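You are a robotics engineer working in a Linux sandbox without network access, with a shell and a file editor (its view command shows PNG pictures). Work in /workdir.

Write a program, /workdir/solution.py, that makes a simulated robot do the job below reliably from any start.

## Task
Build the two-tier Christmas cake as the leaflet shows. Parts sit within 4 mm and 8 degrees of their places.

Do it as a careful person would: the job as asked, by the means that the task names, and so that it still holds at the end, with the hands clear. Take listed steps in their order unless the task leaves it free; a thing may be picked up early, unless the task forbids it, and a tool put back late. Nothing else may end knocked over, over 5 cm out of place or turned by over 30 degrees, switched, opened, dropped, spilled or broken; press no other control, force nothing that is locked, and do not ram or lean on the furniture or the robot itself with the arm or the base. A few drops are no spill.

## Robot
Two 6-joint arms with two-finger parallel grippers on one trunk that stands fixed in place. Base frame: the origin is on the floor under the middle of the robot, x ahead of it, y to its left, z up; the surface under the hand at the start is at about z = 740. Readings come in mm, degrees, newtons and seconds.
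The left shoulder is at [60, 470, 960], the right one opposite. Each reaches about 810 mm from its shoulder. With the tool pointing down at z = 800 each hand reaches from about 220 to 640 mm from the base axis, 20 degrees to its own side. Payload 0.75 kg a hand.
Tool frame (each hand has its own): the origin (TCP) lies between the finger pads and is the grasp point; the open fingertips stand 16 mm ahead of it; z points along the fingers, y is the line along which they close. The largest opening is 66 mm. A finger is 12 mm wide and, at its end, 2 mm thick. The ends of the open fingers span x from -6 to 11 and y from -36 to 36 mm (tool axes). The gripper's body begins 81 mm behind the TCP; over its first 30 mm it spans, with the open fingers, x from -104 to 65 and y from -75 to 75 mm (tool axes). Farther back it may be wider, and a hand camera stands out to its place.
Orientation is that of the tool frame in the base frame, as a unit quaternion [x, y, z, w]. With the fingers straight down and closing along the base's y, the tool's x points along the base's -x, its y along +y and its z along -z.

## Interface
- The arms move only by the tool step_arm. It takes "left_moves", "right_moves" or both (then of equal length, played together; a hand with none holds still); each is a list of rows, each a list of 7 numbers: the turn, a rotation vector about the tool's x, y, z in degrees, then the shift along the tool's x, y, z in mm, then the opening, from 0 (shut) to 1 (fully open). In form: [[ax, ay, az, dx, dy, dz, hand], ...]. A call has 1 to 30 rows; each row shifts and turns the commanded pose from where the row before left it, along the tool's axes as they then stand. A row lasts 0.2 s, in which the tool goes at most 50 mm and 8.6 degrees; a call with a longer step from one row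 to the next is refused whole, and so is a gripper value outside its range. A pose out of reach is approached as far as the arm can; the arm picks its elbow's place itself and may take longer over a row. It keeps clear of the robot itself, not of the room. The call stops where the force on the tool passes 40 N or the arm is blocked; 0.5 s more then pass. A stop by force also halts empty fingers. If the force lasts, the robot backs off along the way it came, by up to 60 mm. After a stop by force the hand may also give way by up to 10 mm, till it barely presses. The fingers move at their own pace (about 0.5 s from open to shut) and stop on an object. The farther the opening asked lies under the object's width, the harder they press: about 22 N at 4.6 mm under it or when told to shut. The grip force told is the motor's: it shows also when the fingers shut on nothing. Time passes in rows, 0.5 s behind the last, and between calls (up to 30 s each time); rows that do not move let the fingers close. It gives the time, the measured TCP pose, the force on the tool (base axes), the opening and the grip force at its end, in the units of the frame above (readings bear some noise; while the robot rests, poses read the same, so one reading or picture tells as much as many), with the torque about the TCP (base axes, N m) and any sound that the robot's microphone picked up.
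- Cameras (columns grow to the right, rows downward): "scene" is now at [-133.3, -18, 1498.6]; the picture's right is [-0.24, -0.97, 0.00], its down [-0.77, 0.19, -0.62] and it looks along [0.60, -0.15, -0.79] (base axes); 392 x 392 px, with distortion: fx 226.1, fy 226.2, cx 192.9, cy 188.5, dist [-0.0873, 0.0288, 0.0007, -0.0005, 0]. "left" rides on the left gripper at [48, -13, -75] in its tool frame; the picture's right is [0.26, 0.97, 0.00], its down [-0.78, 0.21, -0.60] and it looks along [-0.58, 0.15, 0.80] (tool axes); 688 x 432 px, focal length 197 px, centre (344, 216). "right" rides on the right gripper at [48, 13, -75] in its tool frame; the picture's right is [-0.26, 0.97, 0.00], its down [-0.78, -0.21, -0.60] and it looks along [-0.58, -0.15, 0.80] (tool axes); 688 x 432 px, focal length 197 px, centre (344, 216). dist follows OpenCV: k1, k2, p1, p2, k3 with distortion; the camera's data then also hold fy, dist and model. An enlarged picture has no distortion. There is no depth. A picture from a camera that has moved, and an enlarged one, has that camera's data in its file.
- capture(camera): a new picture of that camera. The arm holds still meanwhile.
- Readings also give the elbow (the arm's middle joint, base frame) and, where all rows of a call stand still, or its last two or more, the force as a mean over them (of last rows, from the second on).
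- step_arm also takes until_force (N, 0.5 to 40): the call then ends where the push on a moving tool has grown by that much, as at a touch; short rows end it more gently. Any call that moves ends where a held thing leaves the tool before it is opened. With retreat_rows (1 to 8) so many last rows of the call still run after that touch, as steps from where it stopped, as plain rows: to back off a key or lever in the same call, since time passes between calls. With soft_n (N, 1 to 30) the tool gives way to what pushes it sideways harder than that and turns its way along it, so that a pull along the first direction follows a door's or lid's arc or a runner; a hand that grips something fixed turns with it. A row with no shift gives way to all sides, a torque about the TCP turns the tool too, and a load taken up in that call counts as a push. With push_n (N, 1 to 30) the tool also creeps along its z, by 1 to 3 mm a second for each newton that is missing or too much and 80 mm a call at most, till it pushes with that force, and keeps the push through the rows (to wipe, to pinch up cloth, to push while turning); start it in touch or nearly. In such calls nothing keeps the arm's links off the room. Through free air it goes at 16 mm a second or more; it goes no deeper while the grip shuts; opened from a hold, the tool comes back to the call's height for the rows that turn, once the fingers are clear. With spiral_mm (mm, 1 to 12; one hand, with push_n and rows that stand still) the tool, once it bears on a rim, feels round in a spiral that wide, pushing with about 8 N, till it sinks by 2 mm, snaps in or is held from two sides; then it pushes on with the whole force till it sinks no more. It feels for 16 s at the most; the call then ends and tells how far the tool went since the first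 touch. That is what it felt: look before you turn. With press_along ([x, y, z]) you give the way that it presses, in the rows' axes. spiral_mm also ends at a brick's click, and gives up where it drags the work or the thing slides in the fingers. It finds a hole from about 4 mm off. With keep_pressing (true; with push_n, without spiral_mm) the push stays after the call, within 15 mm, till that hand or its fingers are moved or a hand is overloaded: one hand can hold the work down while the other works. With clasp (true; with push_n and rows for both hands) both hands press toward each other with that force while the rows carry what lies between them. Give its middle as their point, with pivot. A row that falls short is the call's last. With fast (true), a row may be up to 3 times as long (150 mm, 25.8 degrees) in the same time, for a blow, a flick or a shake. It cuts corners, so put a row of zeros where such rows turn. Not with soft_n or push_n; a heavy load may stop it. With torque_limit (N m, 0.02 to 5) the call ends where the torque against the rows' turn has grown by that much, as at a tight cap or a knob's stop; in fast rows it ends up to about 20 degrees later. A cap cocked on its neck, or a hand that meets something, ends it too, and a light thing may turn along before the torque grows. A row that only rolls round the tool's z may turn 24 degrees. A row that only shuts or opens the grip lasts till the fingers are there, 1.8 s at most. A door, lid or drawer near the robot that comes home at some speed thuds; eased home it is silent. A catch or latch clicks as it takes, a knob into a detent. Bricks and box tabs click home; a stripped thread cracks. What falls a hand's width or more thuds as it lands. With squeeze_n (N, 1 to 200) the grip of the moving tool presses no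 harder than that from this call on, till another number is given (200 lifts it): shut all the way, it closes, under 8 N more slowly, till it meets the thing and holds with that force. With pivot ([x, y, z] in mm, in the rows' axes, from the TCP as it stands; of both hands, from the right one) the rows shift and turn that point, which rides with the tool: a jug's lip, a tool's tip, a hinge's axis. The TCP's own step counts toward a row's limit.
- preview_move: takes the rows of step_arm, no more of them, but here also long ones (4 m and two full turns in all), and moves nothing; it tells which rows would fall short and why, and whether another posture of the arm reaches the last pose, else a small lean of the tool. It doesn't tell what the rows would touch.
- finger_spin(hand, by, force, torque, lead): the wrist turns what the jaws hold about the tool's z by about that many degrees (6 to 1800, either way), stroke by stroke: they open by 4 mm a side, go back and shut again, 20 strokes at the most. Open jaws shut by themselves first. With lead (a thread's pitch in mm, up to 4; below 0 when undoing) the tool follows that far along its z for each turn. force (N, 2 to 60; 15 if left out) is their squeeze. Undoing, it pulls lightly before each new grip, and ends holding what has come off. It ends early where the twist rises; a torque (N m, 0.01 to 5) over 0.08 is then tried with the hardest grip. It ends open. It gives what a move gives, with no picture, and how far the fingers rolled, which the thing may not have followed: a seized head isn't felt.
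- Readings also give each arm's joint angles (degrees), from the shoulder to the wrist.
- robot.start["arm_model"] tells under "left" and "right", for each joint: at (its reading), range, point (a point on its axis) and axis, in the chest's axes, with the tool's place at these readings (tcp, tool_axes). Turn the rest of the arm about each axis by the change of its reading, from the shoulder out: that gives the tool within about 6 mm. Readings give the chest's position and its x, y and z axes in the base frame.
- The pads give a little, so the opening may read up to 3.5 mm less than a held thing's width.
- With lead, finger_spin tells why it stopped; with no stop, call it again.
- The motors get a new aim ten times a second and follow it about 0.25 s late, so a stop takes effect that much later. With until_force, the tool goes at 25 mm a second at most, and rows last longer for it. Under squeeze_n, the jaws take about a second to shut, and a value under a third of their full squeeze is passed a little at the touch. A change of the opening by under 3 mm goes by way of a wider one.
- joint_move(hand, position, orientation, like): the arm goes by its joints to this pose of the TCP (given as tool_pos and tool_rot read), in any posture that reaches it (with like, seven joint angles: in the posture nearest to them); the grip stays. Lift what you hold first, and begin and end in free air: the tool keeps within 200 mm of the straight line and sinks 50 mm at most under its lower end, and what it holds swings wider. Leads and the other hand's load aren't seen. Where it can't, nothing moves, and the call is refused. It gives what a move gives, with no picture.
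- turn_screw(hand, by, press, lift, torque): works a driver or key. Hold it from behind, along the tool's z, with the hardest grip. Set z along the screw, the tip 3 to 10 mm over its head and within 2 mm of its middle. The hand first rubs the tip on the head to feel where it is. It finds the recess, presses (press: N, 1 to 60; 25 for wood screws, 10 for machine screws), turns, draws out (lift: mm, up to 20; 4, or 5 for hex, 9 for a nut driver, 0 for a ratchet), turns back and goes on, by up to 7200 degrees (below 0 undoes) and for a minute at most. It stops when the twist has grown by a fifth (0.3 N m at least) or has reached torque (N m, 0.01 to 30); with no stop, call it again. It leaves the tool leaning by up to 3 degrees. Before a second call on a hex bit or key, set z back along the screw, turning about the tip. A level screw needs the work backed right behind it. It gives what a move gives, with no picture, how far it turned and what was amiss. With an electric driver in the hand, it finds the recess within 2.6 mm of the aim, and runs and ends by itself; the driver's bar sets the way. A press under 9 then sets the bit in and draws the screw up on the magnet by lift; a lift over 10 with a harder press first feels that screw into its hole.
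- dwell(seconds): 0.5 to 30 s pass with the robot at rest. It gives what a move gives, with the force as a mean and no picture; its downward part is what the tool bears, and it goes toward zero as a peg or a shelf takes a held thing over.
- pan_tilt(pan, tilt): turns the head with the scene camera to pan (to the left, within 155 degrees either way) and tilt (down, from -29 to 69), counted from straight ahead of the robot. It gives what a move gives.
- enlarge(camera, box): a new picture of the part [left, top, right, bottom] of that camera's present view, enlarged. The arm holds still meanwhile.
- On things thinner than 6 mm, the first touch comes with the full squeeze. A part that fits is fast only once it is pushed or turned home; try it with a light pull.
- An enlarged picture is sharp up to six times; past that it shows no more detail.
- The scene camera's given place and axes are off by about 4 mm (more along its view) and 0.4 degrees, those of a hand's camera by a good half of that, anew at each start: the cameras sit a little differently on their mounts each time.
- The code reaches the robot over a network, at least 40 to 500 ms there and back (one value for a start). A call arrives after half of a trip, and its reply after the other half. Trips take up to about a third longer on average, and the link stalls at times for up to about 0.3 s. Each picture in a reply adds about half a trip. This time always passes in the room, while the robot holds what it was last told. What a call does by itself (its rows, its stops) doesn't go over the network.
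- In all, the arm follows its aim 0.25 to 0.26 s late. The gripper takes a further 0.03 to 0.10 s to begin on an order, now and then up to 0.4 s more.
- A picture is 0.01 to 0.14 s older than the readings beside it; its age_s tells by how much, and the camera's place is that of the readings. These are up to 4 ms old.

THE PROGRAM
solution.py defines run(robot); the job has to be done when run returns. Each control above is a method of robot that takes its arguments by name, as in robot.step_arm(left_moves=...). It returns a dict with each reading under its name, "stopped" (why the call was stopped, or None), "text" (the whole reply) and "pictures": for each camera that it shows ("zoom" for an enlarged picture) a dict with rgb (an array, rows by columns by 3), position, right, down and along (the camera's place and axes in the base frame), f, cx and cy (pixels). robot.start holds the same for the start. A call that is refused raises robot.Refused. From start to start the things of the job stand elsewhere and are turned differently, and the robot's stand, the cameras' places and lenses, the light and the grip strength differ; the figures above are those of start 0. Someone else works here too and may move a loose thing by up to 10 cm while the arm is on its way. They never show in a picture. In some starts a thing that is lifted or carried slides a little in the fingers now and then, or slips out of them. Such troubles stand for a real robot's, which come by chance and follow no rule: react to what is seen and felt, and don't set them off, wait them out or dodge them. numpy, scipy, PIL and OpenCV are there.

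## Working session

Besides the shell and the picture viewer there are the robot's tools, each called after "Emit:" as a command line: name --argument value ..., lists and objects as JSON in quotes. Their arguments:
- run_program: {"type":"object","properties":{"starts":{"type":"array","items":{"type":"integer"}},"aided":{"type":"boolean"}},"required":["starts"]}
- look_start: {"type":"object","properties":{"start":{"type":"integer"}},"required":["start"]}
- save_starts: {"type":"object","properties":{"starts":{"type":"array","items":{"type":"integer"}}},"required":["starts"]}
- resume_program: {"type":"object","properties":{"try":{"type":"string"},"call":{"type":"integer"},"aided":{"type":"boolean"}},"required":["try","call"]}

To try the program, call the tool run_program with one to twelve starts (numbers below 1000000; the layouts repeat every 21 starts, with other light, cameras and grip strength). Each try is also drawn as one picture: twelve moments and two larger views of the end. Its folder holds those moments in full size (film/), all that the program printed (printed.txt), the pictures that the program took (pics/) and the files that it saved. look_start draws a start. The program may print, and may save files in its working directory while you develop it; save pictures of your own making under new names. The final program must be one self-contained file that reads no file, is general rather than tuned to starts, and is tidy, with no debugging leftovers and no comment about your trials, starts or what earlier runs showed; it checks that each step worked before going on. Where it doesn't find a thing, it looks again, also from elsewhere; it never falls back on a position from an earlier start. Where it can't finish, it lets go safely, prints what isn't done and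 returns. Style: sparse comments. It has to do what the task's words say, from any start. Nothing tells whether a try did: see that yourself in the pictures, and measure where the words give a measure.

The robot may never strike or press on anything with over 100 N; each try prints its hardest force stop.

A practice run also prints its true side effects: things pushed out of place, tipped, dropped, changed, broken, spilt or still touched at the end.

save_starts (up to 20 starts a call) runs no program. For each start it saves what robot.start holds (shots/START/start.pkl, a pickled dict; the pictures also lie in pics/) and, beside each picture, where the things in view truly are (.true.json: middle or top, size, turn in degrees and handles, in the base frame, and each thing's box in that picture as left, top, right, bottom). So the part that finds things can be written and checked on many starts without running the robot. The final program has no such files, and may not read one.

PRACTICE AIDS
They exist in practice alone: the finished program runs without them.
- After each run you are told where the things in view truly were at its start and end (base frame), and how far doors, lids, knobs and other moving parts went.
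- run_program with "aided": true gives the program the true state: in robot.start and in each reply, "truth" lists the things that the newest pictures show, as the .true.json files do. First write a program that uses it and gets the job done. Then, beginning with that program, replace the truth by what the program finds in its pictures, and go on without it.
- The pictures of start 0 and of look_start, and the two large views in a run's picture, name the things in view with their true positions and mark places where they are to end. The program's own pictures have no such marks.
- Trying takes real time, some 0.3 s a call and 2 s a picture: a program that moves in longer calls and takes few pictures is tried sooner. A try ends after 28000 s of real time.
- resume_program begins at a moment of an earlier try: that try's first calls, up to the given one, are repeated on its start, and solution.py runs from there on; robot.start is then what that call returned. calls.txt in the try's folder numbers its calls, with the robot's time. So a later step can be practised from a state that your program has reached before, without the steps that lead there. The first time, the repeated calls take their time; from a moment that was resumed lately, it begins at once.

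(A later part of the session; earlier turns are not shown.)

```bash
cd /workdir/runs/006_start0; ls; sed -n 1,80p printed.txt | cut -c1-150 | awk 'NR<26 || NR>40'
```

```text
calls.txt
film
film.png
log.pkl
pics
printed.txt
solution.py
 left [ 250  600 1050] [-3.8 -3.4 -4.1] [-1.  -0.1 -0.1] [-34.4, -24.9, 0.0, 117.1, 0.3, 88.5, -34.7] [-4.2, -2.8, -3.3] None 3.2 2.8
 right [ 250 -650 1050] [-4.3  5.3 -4.2] [ 1.5 -0.1  0.1] [-43.7, -19.0, 0.0, 112.4, 0.5, 87.6, -43.9] [-4.9, 4.8, -3.7] None 6.7 5.3
zooms 15.841136932373047
go right [ 450. -200.  950.] [-5.  -6.5  1.2] [ 0.1  0.3 -0.3] [34.2, 7.0, 0.0, 107.9, 0.9, 35.5, -1.1] [-6.1, -4.4, -0.5] None 17.8 18.6
still right [ 450. -200.  950.] [-3.9 -4.6  1.4] [ 0.1  0.3 -0.1] [34.3, 7.1, 0.0, 107.6, 0.8, 35.4, -1.1] [-6.5, -4.5, 0.5] None 18.9 19.4
still right [ 450. -200.  950.] [-3.6 -4.3  1.7] [ 0.2  0.2 -0.1] [34.3, 7.2, 0.0, 107.5, 0.8, 35.4, -1.1] [-5.4, -4.2, -0.5] None 20.1 20.1
still right [ 450. -200.  950.] [-3.2 -4.2  2.4] [ 0.3  0.1 -0.1] [34.3, 7.2, 0.0, 107.5, 0.8, 35.3, -1.1] [-5.8, -3.9, 0.7] None 21.2 21.3
dwell [-2.7 -3.3  2.7]
s0 right [ 451.5 -200.   950. ] [-4.  -3.2  2.4] [ 0.3 -0.  -0.1] [34.3, 7.3, 0.0, 107.3, 0.8, 35.3, -1.1] [-6.4, -4.3, -0.4] None 26.3 24.6
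s0 right [ 453. -200.  950.] [-4.2 -2.6  2. ] [ 0.3 -0.  -0.1] [34.3, 7.6, 0.0, 107.0, 0.8, 35.3, -1.1] [-6.7, -4.8, -1.4] None 27.5 25.3
s0 right [ 454.5 -200.   950. ] [-4.2 -1.5  1.7] [ 0.3 -0.1 -0.1] [34.3, 7.9, 0.0, 106.6, 0.8, 35.3, -1.2] [-7.2, -4.8, -1.8] None 28.6 26.0
s0 right [ 456. -200.  950.] [-3.4 -2.   2. ] [ 0.3 -0.1 -0.1] [34.1, 8.1, 0.0, 106.3, 1.0, 35.3, -1.5] [-7.6, -4.3, -2.5] None 29.7 26.7
s0 right [ 457.5 -200.   950. ] [-3.2 -1.   2.5] [ 0.3 -0.1 -0.1] [34.1, 8.4, 0.0, 105.8, 1.0, 35.5, -1.5] [-7.8, -4.1, -1.6] None 30.9 27.5
s0 right [ 456. -200.  950.] [-1.5 -0.8  2.7] [ 0.4 -0.3 -0.1] [34.1, 8.4, 0.0, 105.7, 1.0, 35.5, -1.5] [-3.1, -2.7, 0.0] None 32.0 28.7
s0 right [ 454.5 -200.   950. ] [-0.3 -0.2  2.9] [ 0.5 -0.1 -0.2] [34.2, 8.5, 0.0, 105.7, 0.9, 35.5, -1.2] [0.3, -0.2, 1.9] None 33.2 29.4
s0 right [ 453. -200.  950.] [ 1.1 -0.2  2.6] [ 0.4 -0.1 -0.2] [34.2, 8.5, 0.0, 105.7, 0.9, 35.5, -1.2] [2.2, 1.3, 2.3] None 34.3 30.1
s0 right [ 451.5 -200.   950. ] [0.8 0.1 1.1] [ 0.3  0.1 -0.1] [34.4, 8.5, 0.0, 105.9, 0.7, 35.5, -0.9] [4.5, 3.1, 1.9] None 35.6 30.9
s0 right [ 450. -200.  950.] [ 0.  -0.8 -2. ] [ 0.1  0.4 -0.1] [34.5, 8.5, 0.0, 106.4, 0.7, 35.5, -0.8] [6.1, 4.1, 1.3] None 36.7 31.7
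s0 right [ 448.5 -200.   950. ] [ 0.2  0.2 -2.5] [ 0.   0.5 -0.1] [34.7, 8.5, 0.0, 106.5, 0.5, 35.5, -0.4] [6.5, 3.1, 1.8] None 37.9 33.1
s0 right [ 447. -200.  950.] [ 0.7  0.  -3.7] [-0.2  0.7 -0.2] [34.8, 8.4, 0.0, 106.7, 0.4, 35.5, -0.3] [6.4, 4.7, 1.6] None 39.0 34.0
s0 right [ 445.5 -200.   950. ] [ 0.2 -0.1 -5.8] [-0.3  0.9 -0.2] [34.9, 8.4, 0.0, 107.1, 0.2, 35.4, 0.0] [7.8, 5.5, 0.6] None 40.2 34.9
s0 right [ 447. -200.  950.] [-1.4 -0.1 -5.9] [-0.3  0.9 -0.2] [34.9, 8.4, 0.0, 107.2, 0.2, 35.4, 0.0] [3.4, 3.1, -0.3] None 41.3 35.7
s0 right [ 448.5 -200.   950. ] [-2.7 -0.4 -5.8] [-0.3  0.7  0. ] [34.9, 8.4, 0.0, 107.2, 0.2, 35.3, -0.2] [-0.1, -0.1, -1.3] None 42.4 36.6
s0 right [ 450. -200.  950.] [-3.9 -0.9 -5.5] [-0.3  0.7  0. ] [34.8, 8.4, 0.0, 107.1, 0.3, 35.3, -0.4] [-4.1, -3.4, -1.3] None 43.5 37.8
s1 right [ 450.  -198.5  950. ] [-3.6 -2.2 -5. ] [-0.3  0.6 -0.1] [34.8, 8.4, 0.0, 107.1, 0.3, 35.3, -0.4] [-4.2, -2.3, -2.1] None 44.7 38.5
s2 right [ 450.  -200.   951.5] [-2.  -1.1 -4.8] [ 0.   0.5 -0.1] [34.6, 8.3, 0.0, 106.9, 0.5, 35.3, -0.6] [-0.4, -1.2, -2.2] None 63.1 53.1
s2 right [ 450. -200.  953.] [-2.4 -1.3 -6.4] [-0.1  0.6 -0.2] [34.6, 8.3, 0.0, 106.8, 0.5, 35.6, -0.6] [-1.5, -1.5, -2.6] None 64.3 53.9
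s2 right [ 450.  -200.   954.5] [-3.2 -1.9 -7.8] [-0.3  0.9 -0.2] [34.6, 8.3, 0.0, 106.8, 0.5, 35.9, -0.5] [-1.1, -1.5, -3.4] None 65.4 54.7
s2 right [ 450. -200.  956.] [-3.  -1.8 -8.7] [-0.4  1.  -0.2] [34.6, 8.3, 0.0, 106.6, 0.5, 36.1, -0.5] [-3.1, -3.6, -3.3] None 66.5 55.9
s2 right [ 450.  -200.   957.5] [ -3.4  -2.  -10. ] [-0.4  1.1 -0.2] [34.6, 8.2, 0.0, 106.6, 0.5, 36.4, -0.5] [-2.2, -2.5, -5.0] None 67.7 56.7
s2 right [ 450. -200.  956.] [-3.1 -1.5 -8.1] [-0.4  1.1 -0.2] [34.6, 8.2, 0.0, 106.5, 0.5, 36.4, -0.5] [-1.2, -1.9, -2.8] None 68.8 57.4
s2 right [ 450.  -200.   954.5] [-2.9 -1.3 -6.2] [-0.4  1.1 -0.2] [34.6, 8.2, 0.0, 106.5, 0.5, 36.4, -0.5] [1.3, 0.0, -1.4] None 69.9 58.3
s2 right [ 450. -200.  953.] [-2.4 -1.  -4. ] [-0.3  0.8 -0.2] [34.6, 8.2, 0.0, 106.4, 0.5, 36.2, -0.5] [0.9, 1.2, 0.6] None 71.0 59.0
s2 right [ 450.  -200.   951.5] [-1.7 -0.4 -1.9] [-0.1  0.5 -0.2] [34.6, 8.2, 0.0, 106.4, 0.4, 35.9, -0.5] [1.3, 0.7, -0.3] None 72.3 60.3
s2 right [ 450. -200.  950.] [-1.1 -0.1 -0.2] [-0.   0.3 -0.1] [34.7, 8.2, 0.0, 106.5, 0.4, 35.6, -0.4] [4.0, 1.9, 2.0] None 73.4 61.1
s2 right [ 450.  -200.   948.5] [-0.4  0.2  1.6] [ 0.2  0.1 -0.1] [34.7, 8.2, 0.0, 106.5, 0.4, 35.3, -0.4] [4.3, 1.8, 2.6] None 74.6 61.9
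s2 right [ 450. -200.  947.] [-0.5  0.1  2. ] [ 0.2  0.1 -0.3] [34.7, 8.2, 0.0, 106.7, 0.4, 35.0, -0.4] [3.3, 2.2, 2.4] None 75.8 62.8
s2 right [ 450.  -200.   945.5] [-0.8  0.   2.8] [ 0.4 -0.1 -0.2] [34.7, 8.2, 0.0, 107.0, 0.4, 34.6, -0.4] [3.5, 1.7, 2.6] None 76.9 63.6
s2 right [ 450. -200.  947.] [-1.  -0.1  1.1] [ 0.2 -0.1 -0.2] [34.7, 8.2, 0.0, 107.0, 0.4, 34.6, -0.4] [0.7, 1.2, -0.5] None 78.0 65.1
s2 right [ 450.  -200.   948.5] [-1.3 -0.2 -0.7] [ 0.2  0.1 -0.3] [34.7, 8.2, 0.0, 107.0, 0.4, 34.7, -0.4] [-1.2, -1.5, -0.8] None 79.2 66.0
s2 right [ 450. -200.  950.] [-1.6 -0.4 -2.4] [ 0.1  0.2 -0.1] [34.7, 8.2, 0.0, 107.0, 0.4, 35.0, -0.4] [-0.7, -1.2, -1.6] None 80.3 67.0
cal right [ 461.  -332.8  950.8] [ -4.3   1.4 -11.1] [0.4 1.6 0. ] [15.6, 6.7, 0.0, 106.7, 9.9, 52.4, -47.7] [-1.9, -0.9, -5.6] None 82.1 68.5
cal right [392.8 -58.1 996.8] [-1.4 -2.7  1.8] [0.4 0.  0.2] [53.7, 23.7, 0.0, 70.4, -7.7, 71.0, 10.0] [-7.1, -9.0, -4.8] None 85.3 72.3
cal right [ 520.  -445.1  958.8] [-4.8  2.9 -0.1] [0.6 0.6 0.1] [2.9, 7.4, 0.0, 103.5, 1.8, 46.1, -24.3] [-7.3, -1.1, -0.7] None 89.0 76.6
cal right [ 375.6 -290.8  956.2] [ 1.7 -3.  -5. ] [-0.1  0.6 -0.1] [28.3, -0.3, 0.0, 112.0, 1.7, 60.7, -19.6] [8.1, 4.6, -1.0] None 91.9 79.8
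cal right [ 520. -185.  999.] [-4.8 -3.3  2.7] [ 0.3  0.  -0. ] [31.3, 24.2, 0.0, 68.9, 1.3, 69.9, -14.5] [-10.1, -6.0, -2.9] None 94.4 82.3
cal right [ 462.4 -263.   986.1] [ 0.3  2.2 -8.9] [0.  1.6 0.3] [28.7, 9.0, 0.0, 96.3, -3.2, 57.6, 10.4] [9.1, 4.1, 1.2] None 96.8 85.0
cal right [337.1  57.  967.9] [ 0.7 -2.   2.3] [-0.2 -0.3 -0.4] [63.0, 43.7, 0.0, 40.7, -2.6, 82.6, 5.7] [-7.8, -14.0, -4.5] None 100.2 88.0
cal right [ 512.6 -271.7  994.5] [ -0.    1.7 -14.5] [-0.5  1.6  0.3] [23.0, 18.1, 0.0, 82.2, 2.4, 65.3, 8.5] [6.5, 2.5, -1.6] None 103.8 91.6
cal right [317.2 -53.8 962. ] [-0.  -3.8  3.8] [ 0.1 -0.2 -0.3] [58.8, 23.5, 0.0, 75.5, -1.9, 76.6, -69.3] [-5.7, -9.2, -2.7] None 108.5 95.5
cal right [ 514.7 -385.6  989.8] [-6.8  0.2 -0.5] [0.7 0.8 0.3] [13.7, 9.3, 0.0, 93.6, -7.9, 61.1, -25.8] [-10.0, -2.0, -2.7] None 112.3 99.8
cal right [ 444.1 -375.   979. ] [ 0.1  1.5 -7.5] [0.5 1.5 0.1] [11.7, -2.8, 0.0, 113.3, 6.3, 49.2, -71.8] [8.1, 2.1, 1.5] None 114.9 102.3
cal right [230.5 -87.9 955.3] [-1.3 -3.7  3.5] [ 0.5 -0.2 -0.6] [63.9, 6.5, 0.0, 102.3, 4.8, 60.6, -102.6] [-4.1, -7.4, -2.2] None 118.7 106.8
cal right [253.7 -17.7 971.3] [-4.  -4.8  1.2] [-0.8 -0.2  0.2] [62.5, 13.2, 0.0, 92.9, 13.6, 53.8, -112.7] [-4.7, -8.1, -1.4] None 120.7 109.8
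cal right [ 520.  -137.1  974.9] [-6.3 -0.5  1.7] [-0.2  0.5  0.7] [32.0, 16.0, 0.0, 100.0, 42.4, 17.7, -122.2] [-7.5, -4.6, 0.1] None 123.9 113.6
cal right [393.  -52.6 996.6] [-3.1 -3.6  4.3] [ 0.6  0.1 -0.5] [49.4, 19.1, 0.0, 78.5, 6.1, 59.7, -126.7] [-7.1, -8.5, -3.3] None 127.1 116.7
cal right [233.6 -45.5 993.2] [71.8 -2.3 -5.2] [-10.5  17.6 -31.9] [54.9, 5.9, 0.0, 105.2, 21.8, 34.2, -175.4] [5.3, 8.6, 0.6] None 130.1 119.6
cal right [255.7  16.4 991.1] [ 92.3 -26.2 -14.1] [ -9.1  16.9 -31.6] [54.9, 55.1, 0.0, 17.4, 9.3, 114.2, -98.2] [-4.7, -8.7, -2.3] None 133.9 123.6
cal right [273.1 -20.2 976.9] [ 68.3 -26.6 -20.9] [-10.7  17.7 -31.8] [52.0, 14.5, 0.0, 96.4, 17.0, 41.8, -138.8] [7.0, 8.5, 0.1] None 136.7 127.0
cal right [ 337.3 -124.6  951.4] [ -6.1 -49.1   2.4] [ -8.5  16.9 -31.3] [43.4, 20.2, 0.0, 84.4, 8.2, 89.7, -101.4] [-9.1, -6.9, -2.2] None 139.8 130.
cal right [520.  -96.3 953.3] [ -25.  -147.5  -44.8] [ -8.2  17.4 -31.6] [37.2, 24.8, 0.0, 88.5, -28.3, 61.0, -91.2] [1.5, 2.0, 3.2] None 142.4 132.9
cal right [ 520.  -180.2  978.1] [ -59.7 -137.   -47.6] [-10.4  18.9 -31.4] [24.4, 21.0, 0.0, 86.8, -7.7, 78.4, -81.2] [-0.8, -0.9, -6.3] None 145.0 1
cal right [ 519.9 -339.8  964.4] [-139.4 -109.6    2.9] [ -8.8  18.6 -32.1] [16.0, -17.9, 0.0, 132.6, -29.1, 45.0, -96.6] [6.6, 2.9, 1.3] None 147.6 1
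 right [ 250 -600 1050] [-123.4   94.2   75. ] [-16.5  15.9   0.3] [9.7, -43.6, 0.0, 116.0, -16.5, 125.3, 1.8] [1.7, 0.4, -5.2] None 152.5 142.2
cal left [450.2 151.4 970.6] [-3.9  3.5  2.5] [-0.3  0.4  0.3] [40.2, 14.7, 0.0, 90.2, -3.2, 53.2, -9.9] [-5.4, 5.4, -2.2] None 156.1 144.4
```

```bash
cd /workdir; cat > dev/kin0.py <<'E'
import numpy as np, pickle
from scipy.spatial.transform import Rotation as Rot
np.set_printoptions(precision=2,suppress=True,linewidth=160)
def Rz(a): c,s=np.cos(a),np.sin(a); return np.array([[c,-s,0],[s,c,0],[0,0,1]])
def Ry(a): c,s=np.cos(a),np.sin(a); return np.array([[c,0,s],[0,1,0],[-s,0,c]])
L=[300,60,300,199.7]
def fk(hand,q,L=L):
    sg=1 if hand=='right' else -1
    q=np.radians(q)
    S=np.array([60,-sg*470,960.])
    R=Rz(sg*q[0])@Ry(q[1]); E=S+R@[L[1],0,L[0]]
    R=R@Ry(q[2]); W=E+R@[0,0,L[2]]
    R=R@Rz(sg*q[3])@Ry(q[4])@Rz(sg*q[5])
    return W+R[:,2]*L[3],R
def ik(hand,p,R,L=L):
    sg=1 if hand=='right' else -1
    W=p-R[:,2]*L[3]-np.array([60,-sg*470,960.])
    az=np.arctan2(W[1],W[0]); r=np.hypot(W[0],W[1]); d=np.linalg.norm(W); a=np.hypot(L[0],L[1]); b=L[2]; o=np.arctan2(L[1],L[0])
    e=np.arccos(np.clip((d*d-a*a-b*b)/(2*a*b),-1,1))
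    q1=np.arctan2(r,W[2])-np.arctan2(b*np.sin(e),a+b*np.cos(e))-o; q2=e+o
    M=(Rz(az)@Ry(q1+q2)).T@R
    q4=np.arccos(M[2,2]); q3=np.arctan2(M[1,2],M[0,2]); q5=np.arctan2(M[2,1],-M[2,0])
    return np.degrees([sg*az,q1,q2,sg*q3,q4,sg*q5])
def qq(r,h): return np.delete(r[h+'_joint angles'],2)
if __name__=='__main__':
    st,LOG=pickle.load(open('runs/006_start0/log.pkl','rb'))
    errs=[]
    for i,l in enumerate(LOG):
        if l[0]=='move':
            _,h,tag,p,quat,r=l
            q=qq(r,h); P,R=fk(h,q); Rm=Rot.from_quat(r[h+'_tool_rot'])
            errs.append(np.r_[Rm.inv().apply(P-r[h+'_tool_pos']),(Rot.from_matrix(R)*Rm.inv()).as_rotvec(degrees=True)])
            qc=ik(h,p,Rot.from_quat(quat).as_matrix()); qm=ik(h,np.array(r[h+'_tool_pos']),Rm.as_matrix())
            if np.abs(qm-qc).max()<3 and (tag!='s1'): print(tag,h[0],qm,qm-qc)
            elif tag=='cal' and abs(q[5])>174: print([x for x in r['text'].split('\n') if not x.startswith(('left_','right_','c','head'))], r.keys()-st.keys())
    print(np.mean(errs,0),np.std(errs,0))
E
python3 dev/kin0.py
```

```text
 l [-34.46 -25.02 117.24   0.28  88.38 -34.7 ] [-0.63 -0.63  1.26  0.91 -0.15 -0.77]
 r [-43.71 -19.1  112.47   0.59  87.51 -43.97] [-0.69 -0.62  1.35  1.16  0.22 -0.86]
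go r [ 34.17   6.81 108.09   0.89  35.29  -1.08] [-0.45 -1.36  1.53  0.55  0.02 -0.47]
still r [ 34.3    7.12 107.63   0.84  35.42  -1.07] [-0.32 -1.04  1.07  0.51  0.14 -0.46]
still r [ 34.27   7.12 107.62   0.99  35.29  -1.2 ] [-0.34 -1.05  1.06  0.66  0.02 -0.59]
still r [ 34.26   7.09 107.55   0.94  35.28  -1.17] [-0.35 -1.08  0.99  0.61  0.01 -0.56]
s0 r [ 34.34   7.23 107.41   0.84  35.15  -1.05] [-0.14 -1.14  1.14  0.39 -0.2  -0.24]
s0 r [ 34.31   7.51 107.12   0.87  35.16  -1.11] [-0.05 -1.08  1.14  0.31 -0.27 -0.1 ]
s0 r [ 34.33   7.81 106.81   0.79  35.07  -1.03] [ 0.11 -0.99  1.12  0.12 -0.45  0.18]
s0 r [ 34.07   8.06 106.4    1.02  35.23  -1.44] [-0.03 -0.95  1.01  0.24 -0.37 -0.03]
s0 r [ 34.05   8.36 105.89   1.03  35.44  -1.46] [ 0.08 -0.86  0.79  0.15 -0.24  0.14]
s0 r [ 34.08   8.35 105.89   0.95  35.34  -1.39] [-0.02 -0.66  0.5   0.18 -0.26  0.02]
s0 r [ 34.12   8.38 105.8    1.1   35.48  -1.33] [-0.1  -0.42  0.11  0.43 -0.04 -0.12]
s0 r [ 34.19   8.4  105.82   0.86  35.46  -1.11] [-0.17 -0.19 -0.16  0.3   0.03 -0.1 ]
s0 r [ 34.33   8.38 106.06   0.88  35.48  -1.05] [-0.15  0.01 -0.21  0.43  0.13 -0.24]
s0 r [ 34.42   8.35 106.63   0.79  35.29  -0.91] [-0.19  0.18  0.07  0.46  0.02 -0.3 ]
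s0 r [ 34.65   8.35 106.68   0.64  35.37  -0.54] [-0.1   0.4  -0.17  0.42  0.18 -0.14]
s0 r [ 34.73   8.38 106.81   0.5   35.46  -0.37] [-0.14  0.64 -0.33  0.39  0.34 -0.17]
s0 r [ 34.92   8.37 107.17   0.26  35.38   0.01] [-0.09  0.83 -0.25  0.26  0.34 -0.  ]
s0 r [ 34.93   8.36 107.2    0.25  35.36   0.03] [0.05 0.62 0.06 0.14 0.24 0.22]
s0 r [ 34.86   8.31 107.3    0.36  35.2   -0.38] [0.11 0.35 0.45 0.14 0.01 0.02]
s0 r [ 34.77   8.28 107.28   0.44  35.25  -0.52] [ 0.15  0.11  0.71  0.1  -0.02  0.09]
s2 r [ 34.55   8.19 107.07   0.73  35.14  -0.71] [-0.07  0.15  0.66  0.4  -0.4  -0.11]
s2 r [ 34.59   8.18 107.06   0.56  35.3   -0.55] [-0.02  0.25  0.81  0.23 -0.51  0.05]
s2 r [ 34.6    8.14 106.95   0.52  35.83  -0.48] [-0.02  0.33  0.86  0.19 -0.26  0.12]
s2 r [ 34.57   8.18 106.75   0.59  36.11  -0.55] [-0.04  0.47  0.81  0.27 -0.25  0.05]
s2 r [ 34.57   8.13 106.74   0.65  36.27  -0.6 ] [-0.05  0.53  0.96  0.33 -0.36 -0.  ]
s2 r [ 34.6    8.18 106.57   0.62  36.38  -0.54] [-0.01  0.48  0.63  0.3   0.02  0.06]
s2 r [ 34.61   8.2  106.46   0.61  36.47  -0.52] [-0.    0.38  0.37  0.29  0.38  0.07]
s2 r [ 34.66   8.12 106.54   0.41  36.16  -0.35] [0.04 0.19 0.28 0.08 0.34 0.26]
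s2 r [ 34.66   8.09 106.6    0.44  35.76  -0.39] [0.05 0.04 0.19 0.1  0.21 0.21]
s2 r [ 34.66   8.13 106.54   0.4   35.63  -0.41] [ 0.05 -0.03 -0.02  0.06  0.36  0.2 ]
s2 r [ 34.64   8.1  106.64   0.44  35.21  -0.46] [ 0.02 -0.18 -0.07  0.1   0.21  0.15]
s2 r [ 34.65   8.16 106.8    0.38  34.99  -0.3 ] [ 0.03 -0.24 -0.07  0.04  0.25  0.31]
s2 r [ 34.64   8.07 107.18   0.48  34.43  -0.42] [ 0.02 -0.46  0.16  0.14 -0.03  0.2 ]
s2 r [ 34.68   8.1  107.13   0.31  34.59  -0.26] [ 0.06 -0.31  0.26 -0.02 -0.14  0.35]
s2 r [ 34.68   8.12 107.11   0.36  34.72  -0.25] [ 0.07 -0.17  0.4   0.02 -0.29  0.36]
s2 r [ 34.65   8.12 107.12   0.49  34.83  -0.49] [ 0.03 -0.05  0.55  0.15 -0.44  0.12]
cal r [ 15.57   6.65 106.9    9.87  52.22 -47.67] [-0.02  0.94  0.85  1.01 -0.25 -0.5 ]
cal r [53.76 23.51 70.59 -7.74 70.83 10.04] [-0.19 -0.96  1.2   0.36 -0.63 -0.35]
cal r [  2.94   7.36 103.61   1.76  46.06 -24.23] [ 0.12 -0.53  0.57  0.87  0.55 -0.34]
cal r [ 28.25  -0.4  112.18   1.65  60.63 -19.47] [-0.71  0.67  0.18  0.34 -0.28 -0.7 ]
cal r [ 31.33  24.09  69.11   1.2   69.75 -14.37] [-0.13 -1.43  1.82  0.3  -0.52 -0.14]
cal r [28.63  8.85 96.51 -3.18 57.48 10.48] [-0.17  1.43 -0.51  1.07  0.45 -0.8 ]
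cal r [63.01 43.54 41.04 -2.67 82.37  5.8 ] [-0.   -0.33  0.15 -0.43  0.29  0.39]
cal r [22.99 17.97 82.33  2.33 65.22  8.61] [ 0.12  1.68 -0.01  0.18  0.06 -0.18]
cal r [ 58.82  23.4   75.56  -1.93  76.61 -69.32] [-0.19 -0.92  0.74 -0.09  0.    0.11]
cal r [ 13.75   9.25  93.62  -7.98  61.18 -25.6 ] [-0.19 -0.9   1.15  1.11  0.24 -0.85]
cal r [ 11.65  -2.88 113.34   6.43  49.18 -71.94] [-0.23  1.26 -0.22  1.11  0.37 -0.67]
cal r [  63.86    6.46  102.38    4.88   60.56 -102.67] [-0.02 -1.25  1.03 -0.08 -0.39  0.54]
cal r [  62.51   13.11   92.92   13.71   53.92 -112.61] [ 0.39 -0.89  0.82 -0.84  0.51  0.64]
cal r [  32.     15.97  100.01   42.51   17.91 -122.25] [ 0.12 -0.92  0.72 -0.62  0.95  0.46]
cal r [  49.4    19.05   78.56    6.27   59.79 -126.82] [-0.1  -1.38  1.43  0.35 -0.53  0.37]
['right hand out of reach, approached as far as the arm can: row 7 (row 7: joint 6 at its end (1 is at the shoulder); short by 13.0 mm and 8.0 degrees)', "right joints allow a turn about the tool's z of: [350.0, 0.0]"] {"right joints allow a turn about the tool's z of", 'right hand out of reach, approached as far as the arm can'}
cal l [40.2  14.63 90.24 -3.11 53.2  -9.98] [-0.15 -1.02  0.97  0.41  0.16  0.09]
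cal l [ 25.9   16.97  86.01   9.83  52.09 -42.74] [ 0.   -0.65  0.3  -0.06  0.29  0.25]
cal l [ 65.25   0.33 105.08  -4.12  64.36  24.44] [-0.26  0.76  0.48 -0.28 -0.9  -0.22]
cal l [ 25.89  -6.67 112.57   0.18  73.39  23.66] [ 0.3  -0.94  0.94  0.23 -0.44 -0.09]
cal l [ 12.46   7.85 104.71   0.65  42.03   7.14] [ 0.23 -1.12  1.25  0.54  0.41  0.21]
cal l [69.88 32.63 61.14 -5.41 73.21 34.57] [-0.07 -1.39  2.22 -0.73 -1.21  0.24]
cal l [ 32.89  19.28  80.79   8.74  58.88 -10.7 ] [ 0.01  1.12  0.41 -0.14  0.19  0.09]
cal l [58.66 32.93 56.31 -6.53 67.15 -9.55] [-0.15 -0.91  0.97 -0.21 -0.26  0.4 ]
cal l [  10.26    3.43  114.5    45.82   24.73 -142.41] [ 0.06  0.8  -0.27  0.39  0.16 -0.21]
cal l [ 63.85  13.31  90.53  -1.48  53.89 -49.81] [-0.09 -1.    1.06 -0.78 -0.58  0.01]
cal l [ 12.07   4.93 104.46 -12.28  43.54 -14.17] [-0.12 -0.83  0.98  1.13 -0.64 -0.82]
cal l [  34.94   11.93  110.87   74.02   17.36 -166.63] [ 0.08 -1.05  1.27  1.48 -0.84 -1.39]
cal l [ 44.61  33.69  66.03 -10.04  49.55 -51.09] [-0.02 -0.71  0.78  0.01 -0.31 -0.17]
cal l [ 26.36  -6.23 112.72   1.47  63.82 -51.87] [-0.24  0.31  0.36  0.38 -0.67 -0.41]
['left hand out of reach, approached as far as the arm can: row 16 (row 16: joint 6 at its end (1 is at the shoulder); short by 10.0 mm and 6.0 degrees)', "left joints allow a turn about the tool's z of: [0.0, -350.0]"] {"left joints allow a turn about the tool's z of", 'left hand out of reach, approached as far as the arm can'}
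['left hand out of reach, approached as far as the arm can: row 4 (row 4: joint 6 at its end (1 is at the shoulder); short by 11.0 mm and 3.0 degrees)', "left joints allow a turn about the tool's z of: [0.0, -350.0]"] {"left joints allow a turn about the tool's z of", 'left hand out of reach, approached as far as the arm can'}
[-0.16 -0.    0.19 -0.03  0.    0.02] [0.35 0.31 0.28 0.07 0.07 0.07]
```

```bash
cd /workdir; cat > dev/loc0.py <<'E'
import sys; sys.path.insert(0,'dev')
from kin0 import *
import cv2, time
X0,X1,Y0,Y1=200,900,-800,600
def camR(c):
    M=np.array([c['right'],c['down'],c['along']]).T
    u,s,v=np.linalg.svd(M); return u@v
def Kof(c): return np.array([[c['f'],0,c['cx']],[0,c['f'],c['cy']],[0,0,1]])
def Hplane(R,t,K,z=740):
    # map px (col=y-Y0,row=x-X0) -> image
    return K@R.T@np.array([[0,1,X0-t[0]],[1,0,Y0-t[1]],[0,0,z-t[2]]])
def warp(img,H,shape=(Y1-Y0,X1-X0),flag=cv2.INTER_CUBIC):
    return cv2.warpPerspective(img,H,shape,flags=flag|cv2.WARP_INVERSE_MAP)
if __name__=='__main__':
    st,LOG=pickle.load(open('runs/006_start0/log.pkl','rb'))
    mos=np.zeros((X1-X0,Y1-Y0,3),np.uint8)
    for l in LOG:
        if l[0]=='pic' and l[1]=='scenezoom':
            c=l[2]; H=Hplane(camR(c),c['position'],Kof(c))
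            m=warp(np.ones((392,392),np.uint8),H,flag=0)>0
            m=cv2.erode(m.astype('u1'),np.ones((5,5)))>0
            mos[m]=warp(c['rgb'],H)[m]
    pics=[l for l in LOG if l[0]=='pic' and l[1] in('left','right')]
    c=pics[1][2]
    w=warp(c['rgb'],Hplane(camR(c),c['position'],Kof(c)))
    cv2.imwrite('pics/a.png',np.vstack([mos[:600],w[:600]])[:,:,::-1])
    np.save('dev/mos.npy',mos)
E
python3 dev/loc0.py
```

```text
(no output)
```

View /workdir/pics/a.png

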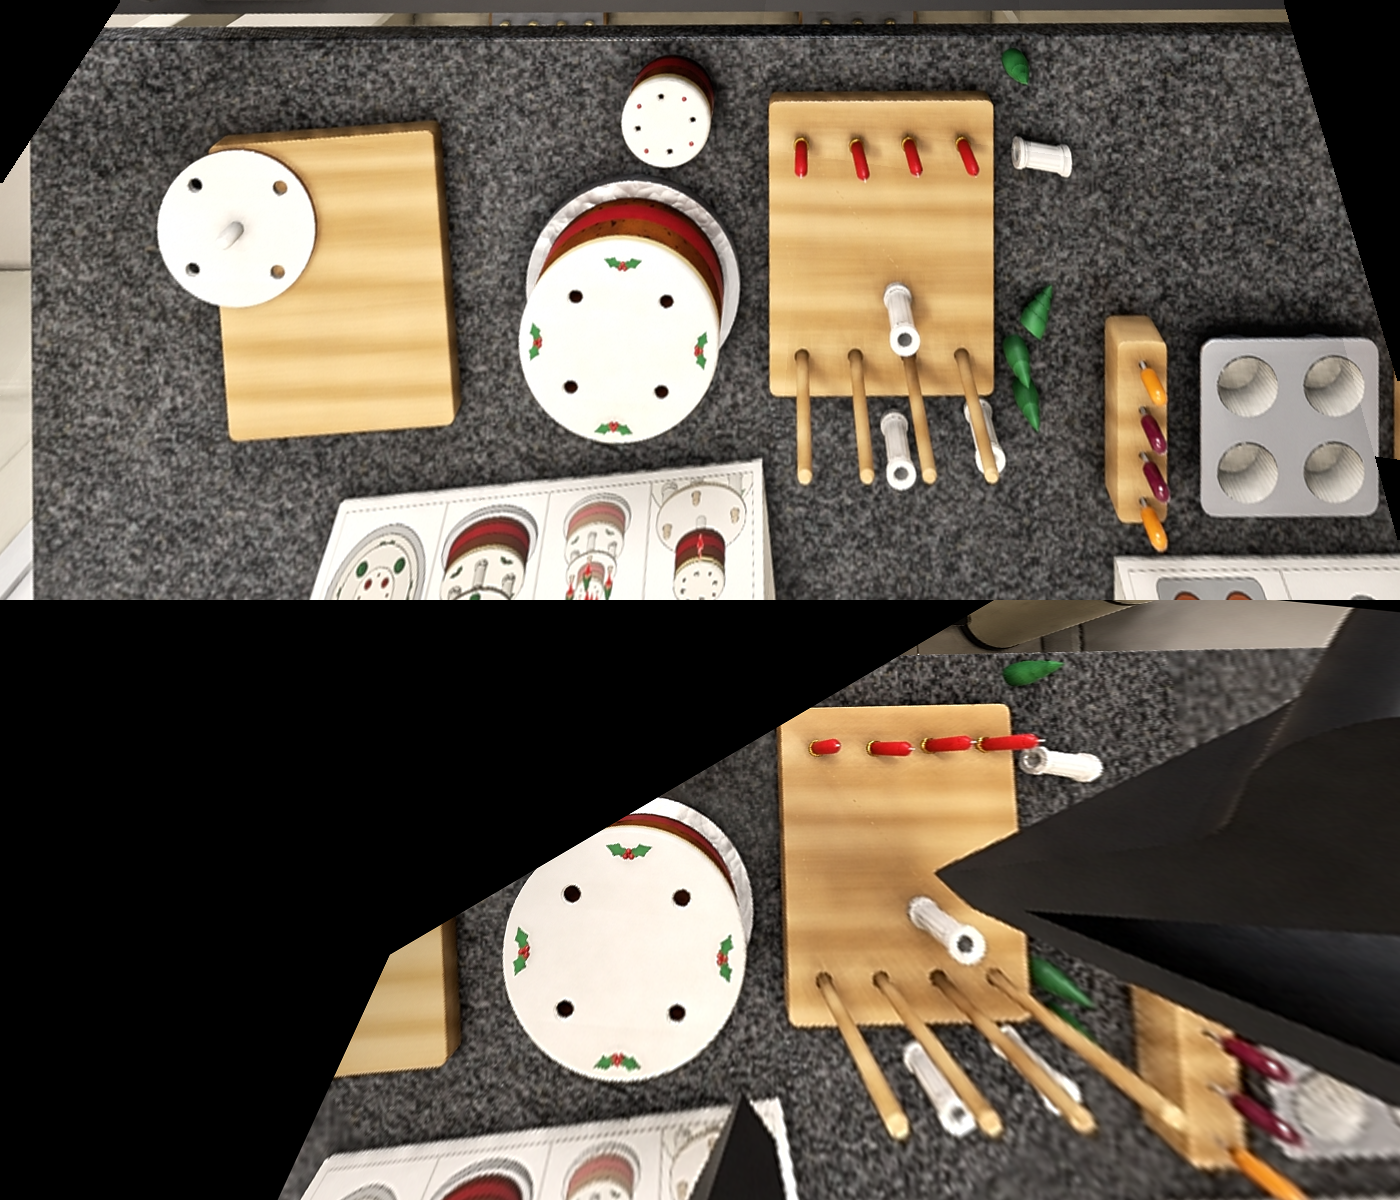

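```bash
cd /workdir; cat > dev/loc1.py <<'E'
import sys; sys.path.insert(0,'dev')
from loc0 import *
from scipy.optimize import least_squares
def prep(rgb,valid):
    g=cv2.cvtColor(rgb,cv2.COLOR_RGB2GRAY).astype('f4')
    b=cv2.blur(rgb,(5,5)).astype('f4')
    mx,mn=b.max(2),b.min(2)
    ok=valid&(mx-mn<0.33*mx+6)&(mx<170)
    lg=np.log(g+12)
    w=ok.astype('f4')
    hp=(cv2.GaussianBlur(lg,(0,0),0.8)-cv2.GaussianBlur(lg*w,(0,0),4)/(cv2.GaussianBlur(w,(0,0),4)+1e-3))*w
    return np.clip(hp,-.4,.4),ok
def match(M,Mok,c,R,t,rad,h=14,step=18):
    K=Kof(c); H=Hplane(R,t,K)
    w=warp(c['rgb'],H); v=warp(np.ones(c['rgb'].shape[:2],'u1'),H,flag=0)>0
    rr,cc=np.mgrid[0:v.shape[0],0:v.shape[1]]
    v&=(H[2,0]*cc+H[2,1]*rr+H[2,2])>20
    hp,ok=prep(w,v)
    good=cv2.blur(ok.astype('f4'),(2*h+1,2*h+1))>0.97
    good&=cv2.blur((np.abs(hp)>0.02).astype('f4'),(2*h+1,2*h+1))>0.55
    out=[]
    m=h+rad
    for r in range(m,v.shape[0]-m,step):
        for q in range(m,v.shape[1]-m,step):
            if not good[r,q]: continue
            s=cv2.matchTemplate(M[r-m:r+m+1,q-m:q+m+1],hp[r-h:r+h+1,q-h:q+h+1],cv2.TM_CCORR_NORMED)
            _,mx,_,(j,i)=cv2.minMaxLoc(s)
            if mx<0.45 or min(i,j)==0 or max(i,j)==2*rad: continue
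            di=(s[i+1,j]-s[i-1,j])/(2*(2*mx-s[i+1,j]-s[i-1,j]));dj=(s[i,j+1]-s[i,j-1])/(2*(2*mx-s[i,j+1]-s[i,j-1]))
            u=H@[q,r,1]
            out.append([r+i+di-rad+X0,q+j+dj-rad+Y0,740,u[0]/u[2],u[1]/u[2],mx])
    return np.array(out)
def locate(M,Mok,c):
    R,t=camR(c),c['position']
    for rad in (30,6,3):
        m=match(M,Mok,c,R,t,rad)
        if len(m)<8: return None
        ok,rv,tv,inl=cv2.solvePnPRansac(m[:,:3].copy(),m[:,3:5].copy(),Kof(c),None,cv2.Rodrigues(R.T)[0],-R.T@t.reshape(3,1),True,300,2.0 if rad>6 else 1.0)
        if not ok: return None
        R=cv2.Rodrigues(rv)[0].T; t=(-R@tv).ravel()
    return R,t,m[inl.ravel()],len(m)
if __name__=='__main__':
    st,LOG=pickle.load(open('runs/006_start0/log.pkl','rb'))
    mos=np.load('dev/mos.npy'); M,Mok=prep(mos,mos.max(2)>0)
    res=[]
    for l in LOG:
        if l[0]=='pic' and l[1] in('left','right'):
            c=l[2]; t0=time.time(); o=locate(M,Mok,c)
            if o is None: print('fail'); continue
            R,t,m,n=o
            p=(m[:,:3]-t)@R; e=p[:,:2]/p[:,2:]*c['f']+[c['cx'],c['cy']]-m[:,3:5]
            print(l[1][0],qq(l[3],l[1]),t-c['position'],Rot.from_matrix(R@camR(c).T).as_rotvec(degrees=True),len(m),n,e.std(0),round(np.median(m[:,5]),2),round(time.time()-t0,1))
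            res.append((l[1],{k:v for k,v in c.items() if k!='rgb'},l[3],R,t,m))
    pickle.dump(res,open('dev/res6.pkl','wb'))
E
python3 dev/loc1.py
```

```text
r [ 15.6   6.7 106.7   9.9  52.4 -47.7] [-22.36 -21.19 -19.59] [ 6.03 -1.64 -1.11] 13 48 [0.06 0.11] 0.82 1.1
r [53.7 23.7 70.4 -7.7 71.  10. ] [ -8.43 -11.88  -4.91] [ 0.87  2.14 -0.93] 5 57 [0.05 0.07] 0.77 1.1
r [  2.9   7.4 103.5   1.8  46.1 -24.3] [-4.68 -3.15 -1.59] [ 2.17  2.07 -1.23] 9 293 [0.01 0.01] 0.98 1.0
fail
r [ 31.3  24.2  68.9   1.3  69.9 -14.5] [ -1.49 -14.04  -9.31] [2.05 2.67 0.08] 12 241 [0.12 0.08] 0.65 1.1
r [28.7  9.  96.3 -3.2 57.6 10.4] [-3.93 -5.62 -0.11] [ 1.28  2.94 -1.18] 23 63 [0.04 0.1 ] 0.93 1.0
r [63.  43.7 40.7 -2.6 82.6  5.7] [-2.   -8.98  0.96] [-0.18  3.14 -0.44] 12 252 [0.04 0.04] 0.87 1.1
r [23.  18.1 82.2  2.4 65.3  8.5] [-1.43 -4.92  2.1 ] [ 1.47  3.34 -0.82] 17 236 [0.04 0.03] 0.95 1.1
r [ 58.8  23.5  75.5  -1.9  76.6 -69.3] [-1.75 -9.49 -5.68] [ 0.48  3.3  -0.92] 9 139 [0.02 0.01] 0.91 1.0
r [ 13.7   9.3  93.6  -7.9  61.1 -25.8] [-5.85 -4.36 -2.22] [ 1.84  2.28 -1.28] 12 301 [0.02 0.03] 0.98 1.1
r [ 11.7  -2.8 113.3   6.3  49.2 -71.8] [ 23.77 -21.01 -36.18] [ 8.35  8.39 -1.44] 6 109 [0.12 0.08] 0.52 1.2
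r [  63.9    6.5  102.3    4.8   60.6 -102.6] [-12.2   -4.33 -47.58] [ 3.68  4.93 -3.06] 6 269 [0.03 0.08] 0.73 1.0
r [  62.5   13.2   92.9   13.6   53.8 -112.7] [-1.39 -6.42 -0.95] [-0.32  3.18 -0.6 ] 16 241 [0.05 0.08] 0.81 1.0
r [  32.    16.   100.    42.4   17.7 -122.2] [-4.17  3.86  8.2 ] [ 0.5   2.99 -0.61] 8 185 [0.05 0.03] 0.65 1.1
r [  49.4   19.1   78.5    6.1   59.7 -126.7] [ 0.81 -9.09 -8.56] [ 1.    3.7  -0.51] 12 172 [0.02 0.04] 0.93 1.1
r [  54.9    5.9  105.2   21.8   34.2 -175.4] [-0.41 -4.6  -0.94] [ 0.11  3.08 -0.44] 6 219 [0.02 0.02] 0.89 1.0
r [ 54.9  55.1  17.4   9.3 114.2 -98.2] [ 10.96 -13.83  -8.46] [0.81 5.11 0.75] 7 89 [0.1  0.03] 0.91 0.9
fail
r [  43.4   20.2   84.4    8.2   89.7 -101.4] [ 209.68 -109.31  -18.56] [ 1.74 19.03  7.74] 6 14 [0.41 0.22] 0.57 0.9
r [ 37.2  24.8  88.5 -28.3  61.  -91.2] [-4.15 -3.51 -6.33] [-0.69  2.1  -2.17] 11 63 [0.06 0.09] 0.92 1.0
r [ 24.4  21.   86.8  -7.7  78.4 -81.2] [-3.16 -9.86 -5.15] [ 2.23  2.83 -1.36] 9 144 [0.03 0.07] 0.98 1.1
r [ 16.  -17.9 132.6 -29.1  45.  -96.6] [-3.47 -5.18 -5.25] [ 1.09  2.19 -2.35] 17 287 [0.04 0.03] 0.98 1.2
l [40.2 14.7 90.2 -3.2 53.2 -9.9] [-8.86 -0.19 -4.06] [ 1.85 -0.44 -2.07] 14 201 [0.1  0.06] 0.8 1.1
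l [ 25.9  17.   85.9   9.9  52.2 -42.9] [-1.9  -1.5   3.19] [ 2.17  0.74 -2.85] 13 216 [0.14 0.17] 0.77 1.2
fail
l [ 25.8  -6.6 112.5   0.3  73.4  23.5] [-10.53  -0.39   0.76] [ 1.21  0.68 -2.44] 21 399 [0.05 0.04] 0.98 1.3
l [ 12.4   7.9 104.6   0.7  42.2   7.1] [-37.54   0.15 -32.03] [ 1.74 -5.06 -2.41] 13 52 [0.11 0.04] 0.74 1.0
l [69.9 32.8 60.9 -5.4 73.3 34.5] [ 9.96 -4.34 12.55] [ 3.1   2.48 -2.26] 10 37 [0.06 0.19] 0.72 1.0
l [ 32.9  19.4  80.6   8.9  59.  -10.9] [-7.62  1.07 -0.07] [ 1.69  0.08 -2.47] 22 317 [0.09 0.06] 0.84 1.1
l [58.7 32.9 56.4 -6.5 67.1 -9.5] [-10.47   4.49   4.4 ] [ 2.14 -0.78 -1.85] 14 37 [0.12 0.1 ] 0.58 1.1
fail
l [ 63.9  13.4  90.4  -1.7  53.9 -49.7] [-5.17 -0.06  0.04] [ 1.63 -0.75 -2.13] 23 146 [0.07 0.05] 0.75 1.0
fail
fail
l [ 44.6  33.8  65.8 -10.2  49.8 -51. ] [-9.13 15.36 -3.44] [ 0.08 -0.56 -2.62] 9 24 [0.25 0.1 ] 0.62 1.0
l [ 26.4  -6.2 112.6   1.4  63.8 -51.8] [-11.83   8.11  -5.09] [-0.04 -0.31 -2.64] 7 156 [0.05 0.05] 0.96 1.2
l [  34.5   14.    96.7   17.5   24.6 -174.6] [-10.54  -5.7    0.84] [ 2.61 -0.55 -2.14] 6 127 [0.02 0.05] 0.86 1.2
l [   3.     5.3  100.2    4.8   75.3 -142.6] [-6.49 -5.76  2.57] [ 1.04  1.1  -2.84] 16 341 [0.04 0.02] 0.93 1.3
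l [ 32.8   5.8 105.5 -23.5  44.4 -83.2] [-3.72 -4.75  3.5 ] [ 2.82  0.98 -2.06] 8 295 [0.03 0.02] 0.9 1.3
fail
l [  65.9   32.7   52.6    2.8   84.2 -136.5] [ 45.79  -1.35 -12.83] [ 1.21  8.07 -2.41] 15 133 [0.24 0.35] 0.61 0.9
l [  65.4    0.8  104.9    2.1   39.2 -122. ] [-4.99 -5.28  4.97] [ 2.26 -1.17 -2.33] 22 40 [0.15 0.13] 0.58 1.0
l [  53.7   11.3  100.4   26.2   21.2 -174.8] [-15.43  -2.44  -4.68] [ 1.5  -1.78 -1.73] 10 138 [0.04 0.04] 0.91 0.9
l [  54.2   23.4   77.     8.8   46.4 -149. ] [ 14.06   8.53 -11.36] [ 0.89  0.88 -3.19] 8 99 [0.03 0.08] 0.65 0.8
```

```bash
cd /workdir; python3 - <<'E'
s=open('dev/loc1.py').read()
a=s.index("        ok,rv,tv,inl"); b=s.index("    return R,t,m[inl")
s=s[:a]+"""        Hh,inl=cv2.findHomography(m[:,3:5].copy(),m[:,:2].copy(),cv2.RANSAC,2.0)
        if Hh is None: return None
        inl=np.nonzero(inl.ravel())[0]; mm=m[inl]
        def f(x):
            p=(mm[:,:3]-t-x[3:])@(Rot.from_rotvec(x[:3]).as_matrix()@R); return (p[:,:2]/p[:,2:]*c['f']+[c['cx'],c['cy']]-mm[:,3:5]).ravel()
        x=least_squares(f,np.zeros(6),loss='soft_l1',f_scale=0.3,x_scale=[.005]*3+[1]*3).x
        R=Rot.from_rotvec(x[:3]).as_matrix()@R; t=t+x[3:]
"""+s[b:]
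open('dev/loc1.py','w').write(s)
E
python3 dev/loc1.py
```

```text
r [ 15.6   6.7 106.7   9.9  52.4 -47.7] [-4.17 -3.73 -1.92] [ 1.87  2.48 -1.21] 238 238 [0.39 0.11] 0.93 1.1
r [53.7 23.7 70.4 -7.7 71.  10. ] [-2.7  -7.63  0.78] [ 0.11  3.22 -0.99] 337 337 [0.27 0.12] 0.75 1.0
r [  2.9   7.4 103.5   1.8  46.1 -24.3] [-3.19 -3.14 -0.88] [ 2.12  2.31 -1.23] 294 295 [0.17 0.07] 0.97 1.0
r [ 28.3  -0.3 112.    1.7  60.7 -19.6] [-4.   -5.28 -0.01] [ 1.23  2.9  -1.33] 404 405 [0.38 0.19] 0.78 1.2
r [ 31.3  24.2  68.9   1.3  69.9 -14.5] [-3.78 -5.01  0.33] [ 1.1   3.03 -0.62] 363 363 [0.27 0.13] 0.75 1.0
r [28.7  9.  96.3 -3.2 57.6 10.4] [-3.47 -5.46 -0.19] [ 1.24  2.97 -1.21] 274 274 [0.16 0.1 ] 0.9 1.0
r [63.  43.7 40.7 -2.6 82.6  5.7] [-0.45 -9.21  2.31] [-0.28  3.29 -0.34] 252 257 [0.19 0.15] 0.83 1.0
r [23.  18.1 82.2  2.4 65.3  8.5] [-3.85 -5.3   0.27] [ 1.53  2.85 -0.81] 276 276 [0.14 0.13] 0.95 1.0
r [ 58.8  23.5  75.5  -1.9  76.6 -69.3] [-1.18 -8.41 -0.35] [-0.15  3.29 -0.86] 204 204 [0.22 0.26] 0.76 0.9
r [ 13.7   9.3  93.6  -7.9  61.1 -25.8] [-3.11 -3.33 -1.35] [ 1.63  2.66 -1.33] 298 298 [0.17 0.07] 0.98 1.0
r [ 11.7  -2.8 113.3   6.3  49.2 -71.8] [-4.24 -3.88 -4.19] [ 2.07  2.31 -1.2 ] 244 249 [0.4  0.17] 0.96 1.1
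r [  63.9    6.5  102.3    4.8   60.6 -102.6] [-1.36 -8.32 -2.23] [-0.26  3.19 -1.03] 270 271 [0.14 0.16] 0.78 0.8
r [  62.5   13.2   92.9   13.6   53.8 -112.7] [-1.13 -7.08 -2.18] [-0.16  3.3  -0.64] 267 270 [0.13 0.18] 0.82 0.8
r [  32.    16.   100.    42.4   17.7 -122.2] [ 0.02 -4.28 -4.69] [ 1.98  2.91 -0.12] 296 299 [0.16 0.14] 0.66 0.8
r [  49.4   19.1   78.5    6.1   59.7 -126.7] [-0.96 -6.51 -4.2 ] [ 0.44  3.33 -0.48] 281 282 [0.15 0.13] 0.8 0.8
r [  54.9    5.9  105.2   21.8   34.2 -175.4] [ 0.45 -6.23 -3.35] [ 0.44  3.4  -0.58] 218 218 [0.09 0.14] 0.87 0.8
r [ 54.9  55.1  17.4   9.3 114.2 -98.2] [-0.38 -8.8  -1.41] [-0.06  3.1   0.64] 236 236 [0.14 0.14] 0.93 0.7
r [  52.    14.5   96.4   17.    41.8 -138.8] [-0.8  -6.36 -3.44] [ 0.48  3.36 -0.7 ] 269 269 [0.08 0.1 ] 0.78 0.8
r [  43.4   20.2   84.4    8.2   89.7 -101.4] [-2.33 -6.4  -1.07] [ 0.64  3.26 -0.72] 116 116 [0.18 0.11] 0.7 0.7
r [ 37.2  24.8  88.5 -28.3  61.  -91.2] [-2.61 -9.56 -5.11] [ 0.73  2.5  -2.04] 165 165 [0.33 0.28] 0.84 0.8
r [ 24.4  21.   86.8  -7.7  78.4 -81.2] [-3.72 -6.18 -3.76] [ 1.41  2.67 -1.33] 274 275 [0.22 0.25] 0.73 0.9
r [ 16.  -17.9 132.6 -29.1  45.  -96.6] [-2.43 -8.17 -5.63] [ 1.43  2.25 -2.16] 334 334 [0.24 0.3 ] 0.94 1.0
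l [40.2 14.7 90.2 -3.2 53.2 -9.9] [-9.46  3.19 -1.46] [ 1.72 -0.26 -2.34] 252 254 [0.26 0.18] 0.87 0.9
l [ 25.9  17.   85.9   9.9  52.2 -42.9] [-9.64  2.86 -3.11] [ 1.37 -0.14 -2.58] 272 274 [0.2  0.15] 0.91 1.0
l [ 65.2   0.4 104.9  -4.   64.5  24.3] [-6.58  4.26 -0.06] [ 1.41 -0.56 -2.47] 284 286 [0.2  0.14] 0.97 0.9
l [ 25.8  -6.6 112.5   0.3  73.4  23.5] [-11.75   0.71   0.42] [ 1.14  0.5  -2.61] 393 403 [0.12 0.12] 0.93 0.9
l [ 12.4   7.9 104.6   0.7  42.2   7.1] [-13.84  -0.57  -1.56] [ 1.8   0.56 -2.42] 190 190 [0.21 0.09] 0.86 0.6
l [69.9 32.8 60.9 -5.4 73.3 34.5] [-6.83  3.93 -0.03] [ 1.52 -0.83 -2.21] 179 182 [0.18 0.12] 0.79 0.7
l [ 32.9  19.4  80.6   8.9  59.  -10.9] [-10.59   2.32  -2.32] [ 1.47 -0.32 -2.41] 318 321 [0.4 0.2] 0.83 1.1
l [58.7 32.9 56.4 -6.5 67.1 -9.5] [-6.49  4.2  -1.41] [ 1.7  -0.76 -2.05] 273 275 [0.18 0.13] 0.82 1.1
l [  10.3    3.5  114.4   45.6   24.7 -142.2] [-8.12 -2.26 -1.93] [ 1.44 -0.12 -3.05] 276 278 [0.21 0.2 ] 0.88 1.1
l [ 63.9  13.4  90.4  -1.7  53.9 -49.7] [-3.48  2.68 -0.82] [ 1.39 -0.74 -2.4 ] 172 175 [0.27 0.22] 0.74 1.0
l [ 12.    5.  104.3 -12.2  43.6 -14.4] [-13.05   0.31  -1.59] [ 1.94  0.74 -2.25] 129 129 [0.22 0.19] 0.78 1.0
l [  34.9   12.   110.8   73.8   17.4 -166.4] [-7.64 -3.42 -1.13] [ 1.05 -1.19 -2.82] 61 62 [0.11 0.12] 0.58 0.8
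l [ 44.6  33.8  65.8 -10.2  49.8 -51. ] [-6.59  2.43 -1.46] [ 2.01 -0.33 -2.01] 165 171 [0.12 0.18] 0.92 1.0
l [ 26.4  -6.2 112.6   1.4  63.8 -51.8] [-7.71  3.48  0.11] [ 0.91  0.58 -2.76] 251 252 [0.24 0.15] 0.95 1.2
l [  34.5   14.    96.7   17.5   24.6 -174.6] [-8.11 -5.   -0.18] [ 2.42 -0.21 -2.29] 395 397 [0.28 0.18] 0.8 1.2
l [   3.     5.3  100.2    4.8   75.3 -142.6] [-7.05 -3.42 -1.04] [ 0.51  1.27 -2.71] 346 346 [0.22 0.19] 0.94 1.3
l [ 32.8   5.8 105.5 -23.5  44.4 -83.2] [-6.63 -1.67  2.52] [ 2.49  0.76 -2.06] 373 373 [0.34 0.27] 0.93 1.3
l [ 45.7  -0.9 103.1   2.3  76.6 -92.1] [-3.21  0.5   0.81] [ 1.06  0.67 -2.57] 117 117 [0.24 0.17] 0.73 1.0
l [  65.9   32.7   52.6    2.8   84.2 -136.5] [-2.73 -2.88  1.2 ] [ 1.66 -0.1  -2.28] 216 216 [0.14 0.25] 0.97 0.9
l [  65.4    0.8  104.9    2.1   39.2 -122. ] [-3.79 -1.77  1.39] [ 1.92 -0.97 -2.34] 260 262 [0.09 0.19] 0.7 1.0
l [  53.7   11.3  100.4   26.2   21.2 -174.8] [-7.24 -3.52  0.61] [ 2.02 -1.1  -2.43] 275 278 [0.11 0.16] 0.65 1.1
l [  54.2   23.4   77.     8.8   46.4 -149. ] [-5.62 -2.96  0.74] [ 2.05 -0.71 -2.35] 253 253 [0.1  0.17] 0.71 1.0
```

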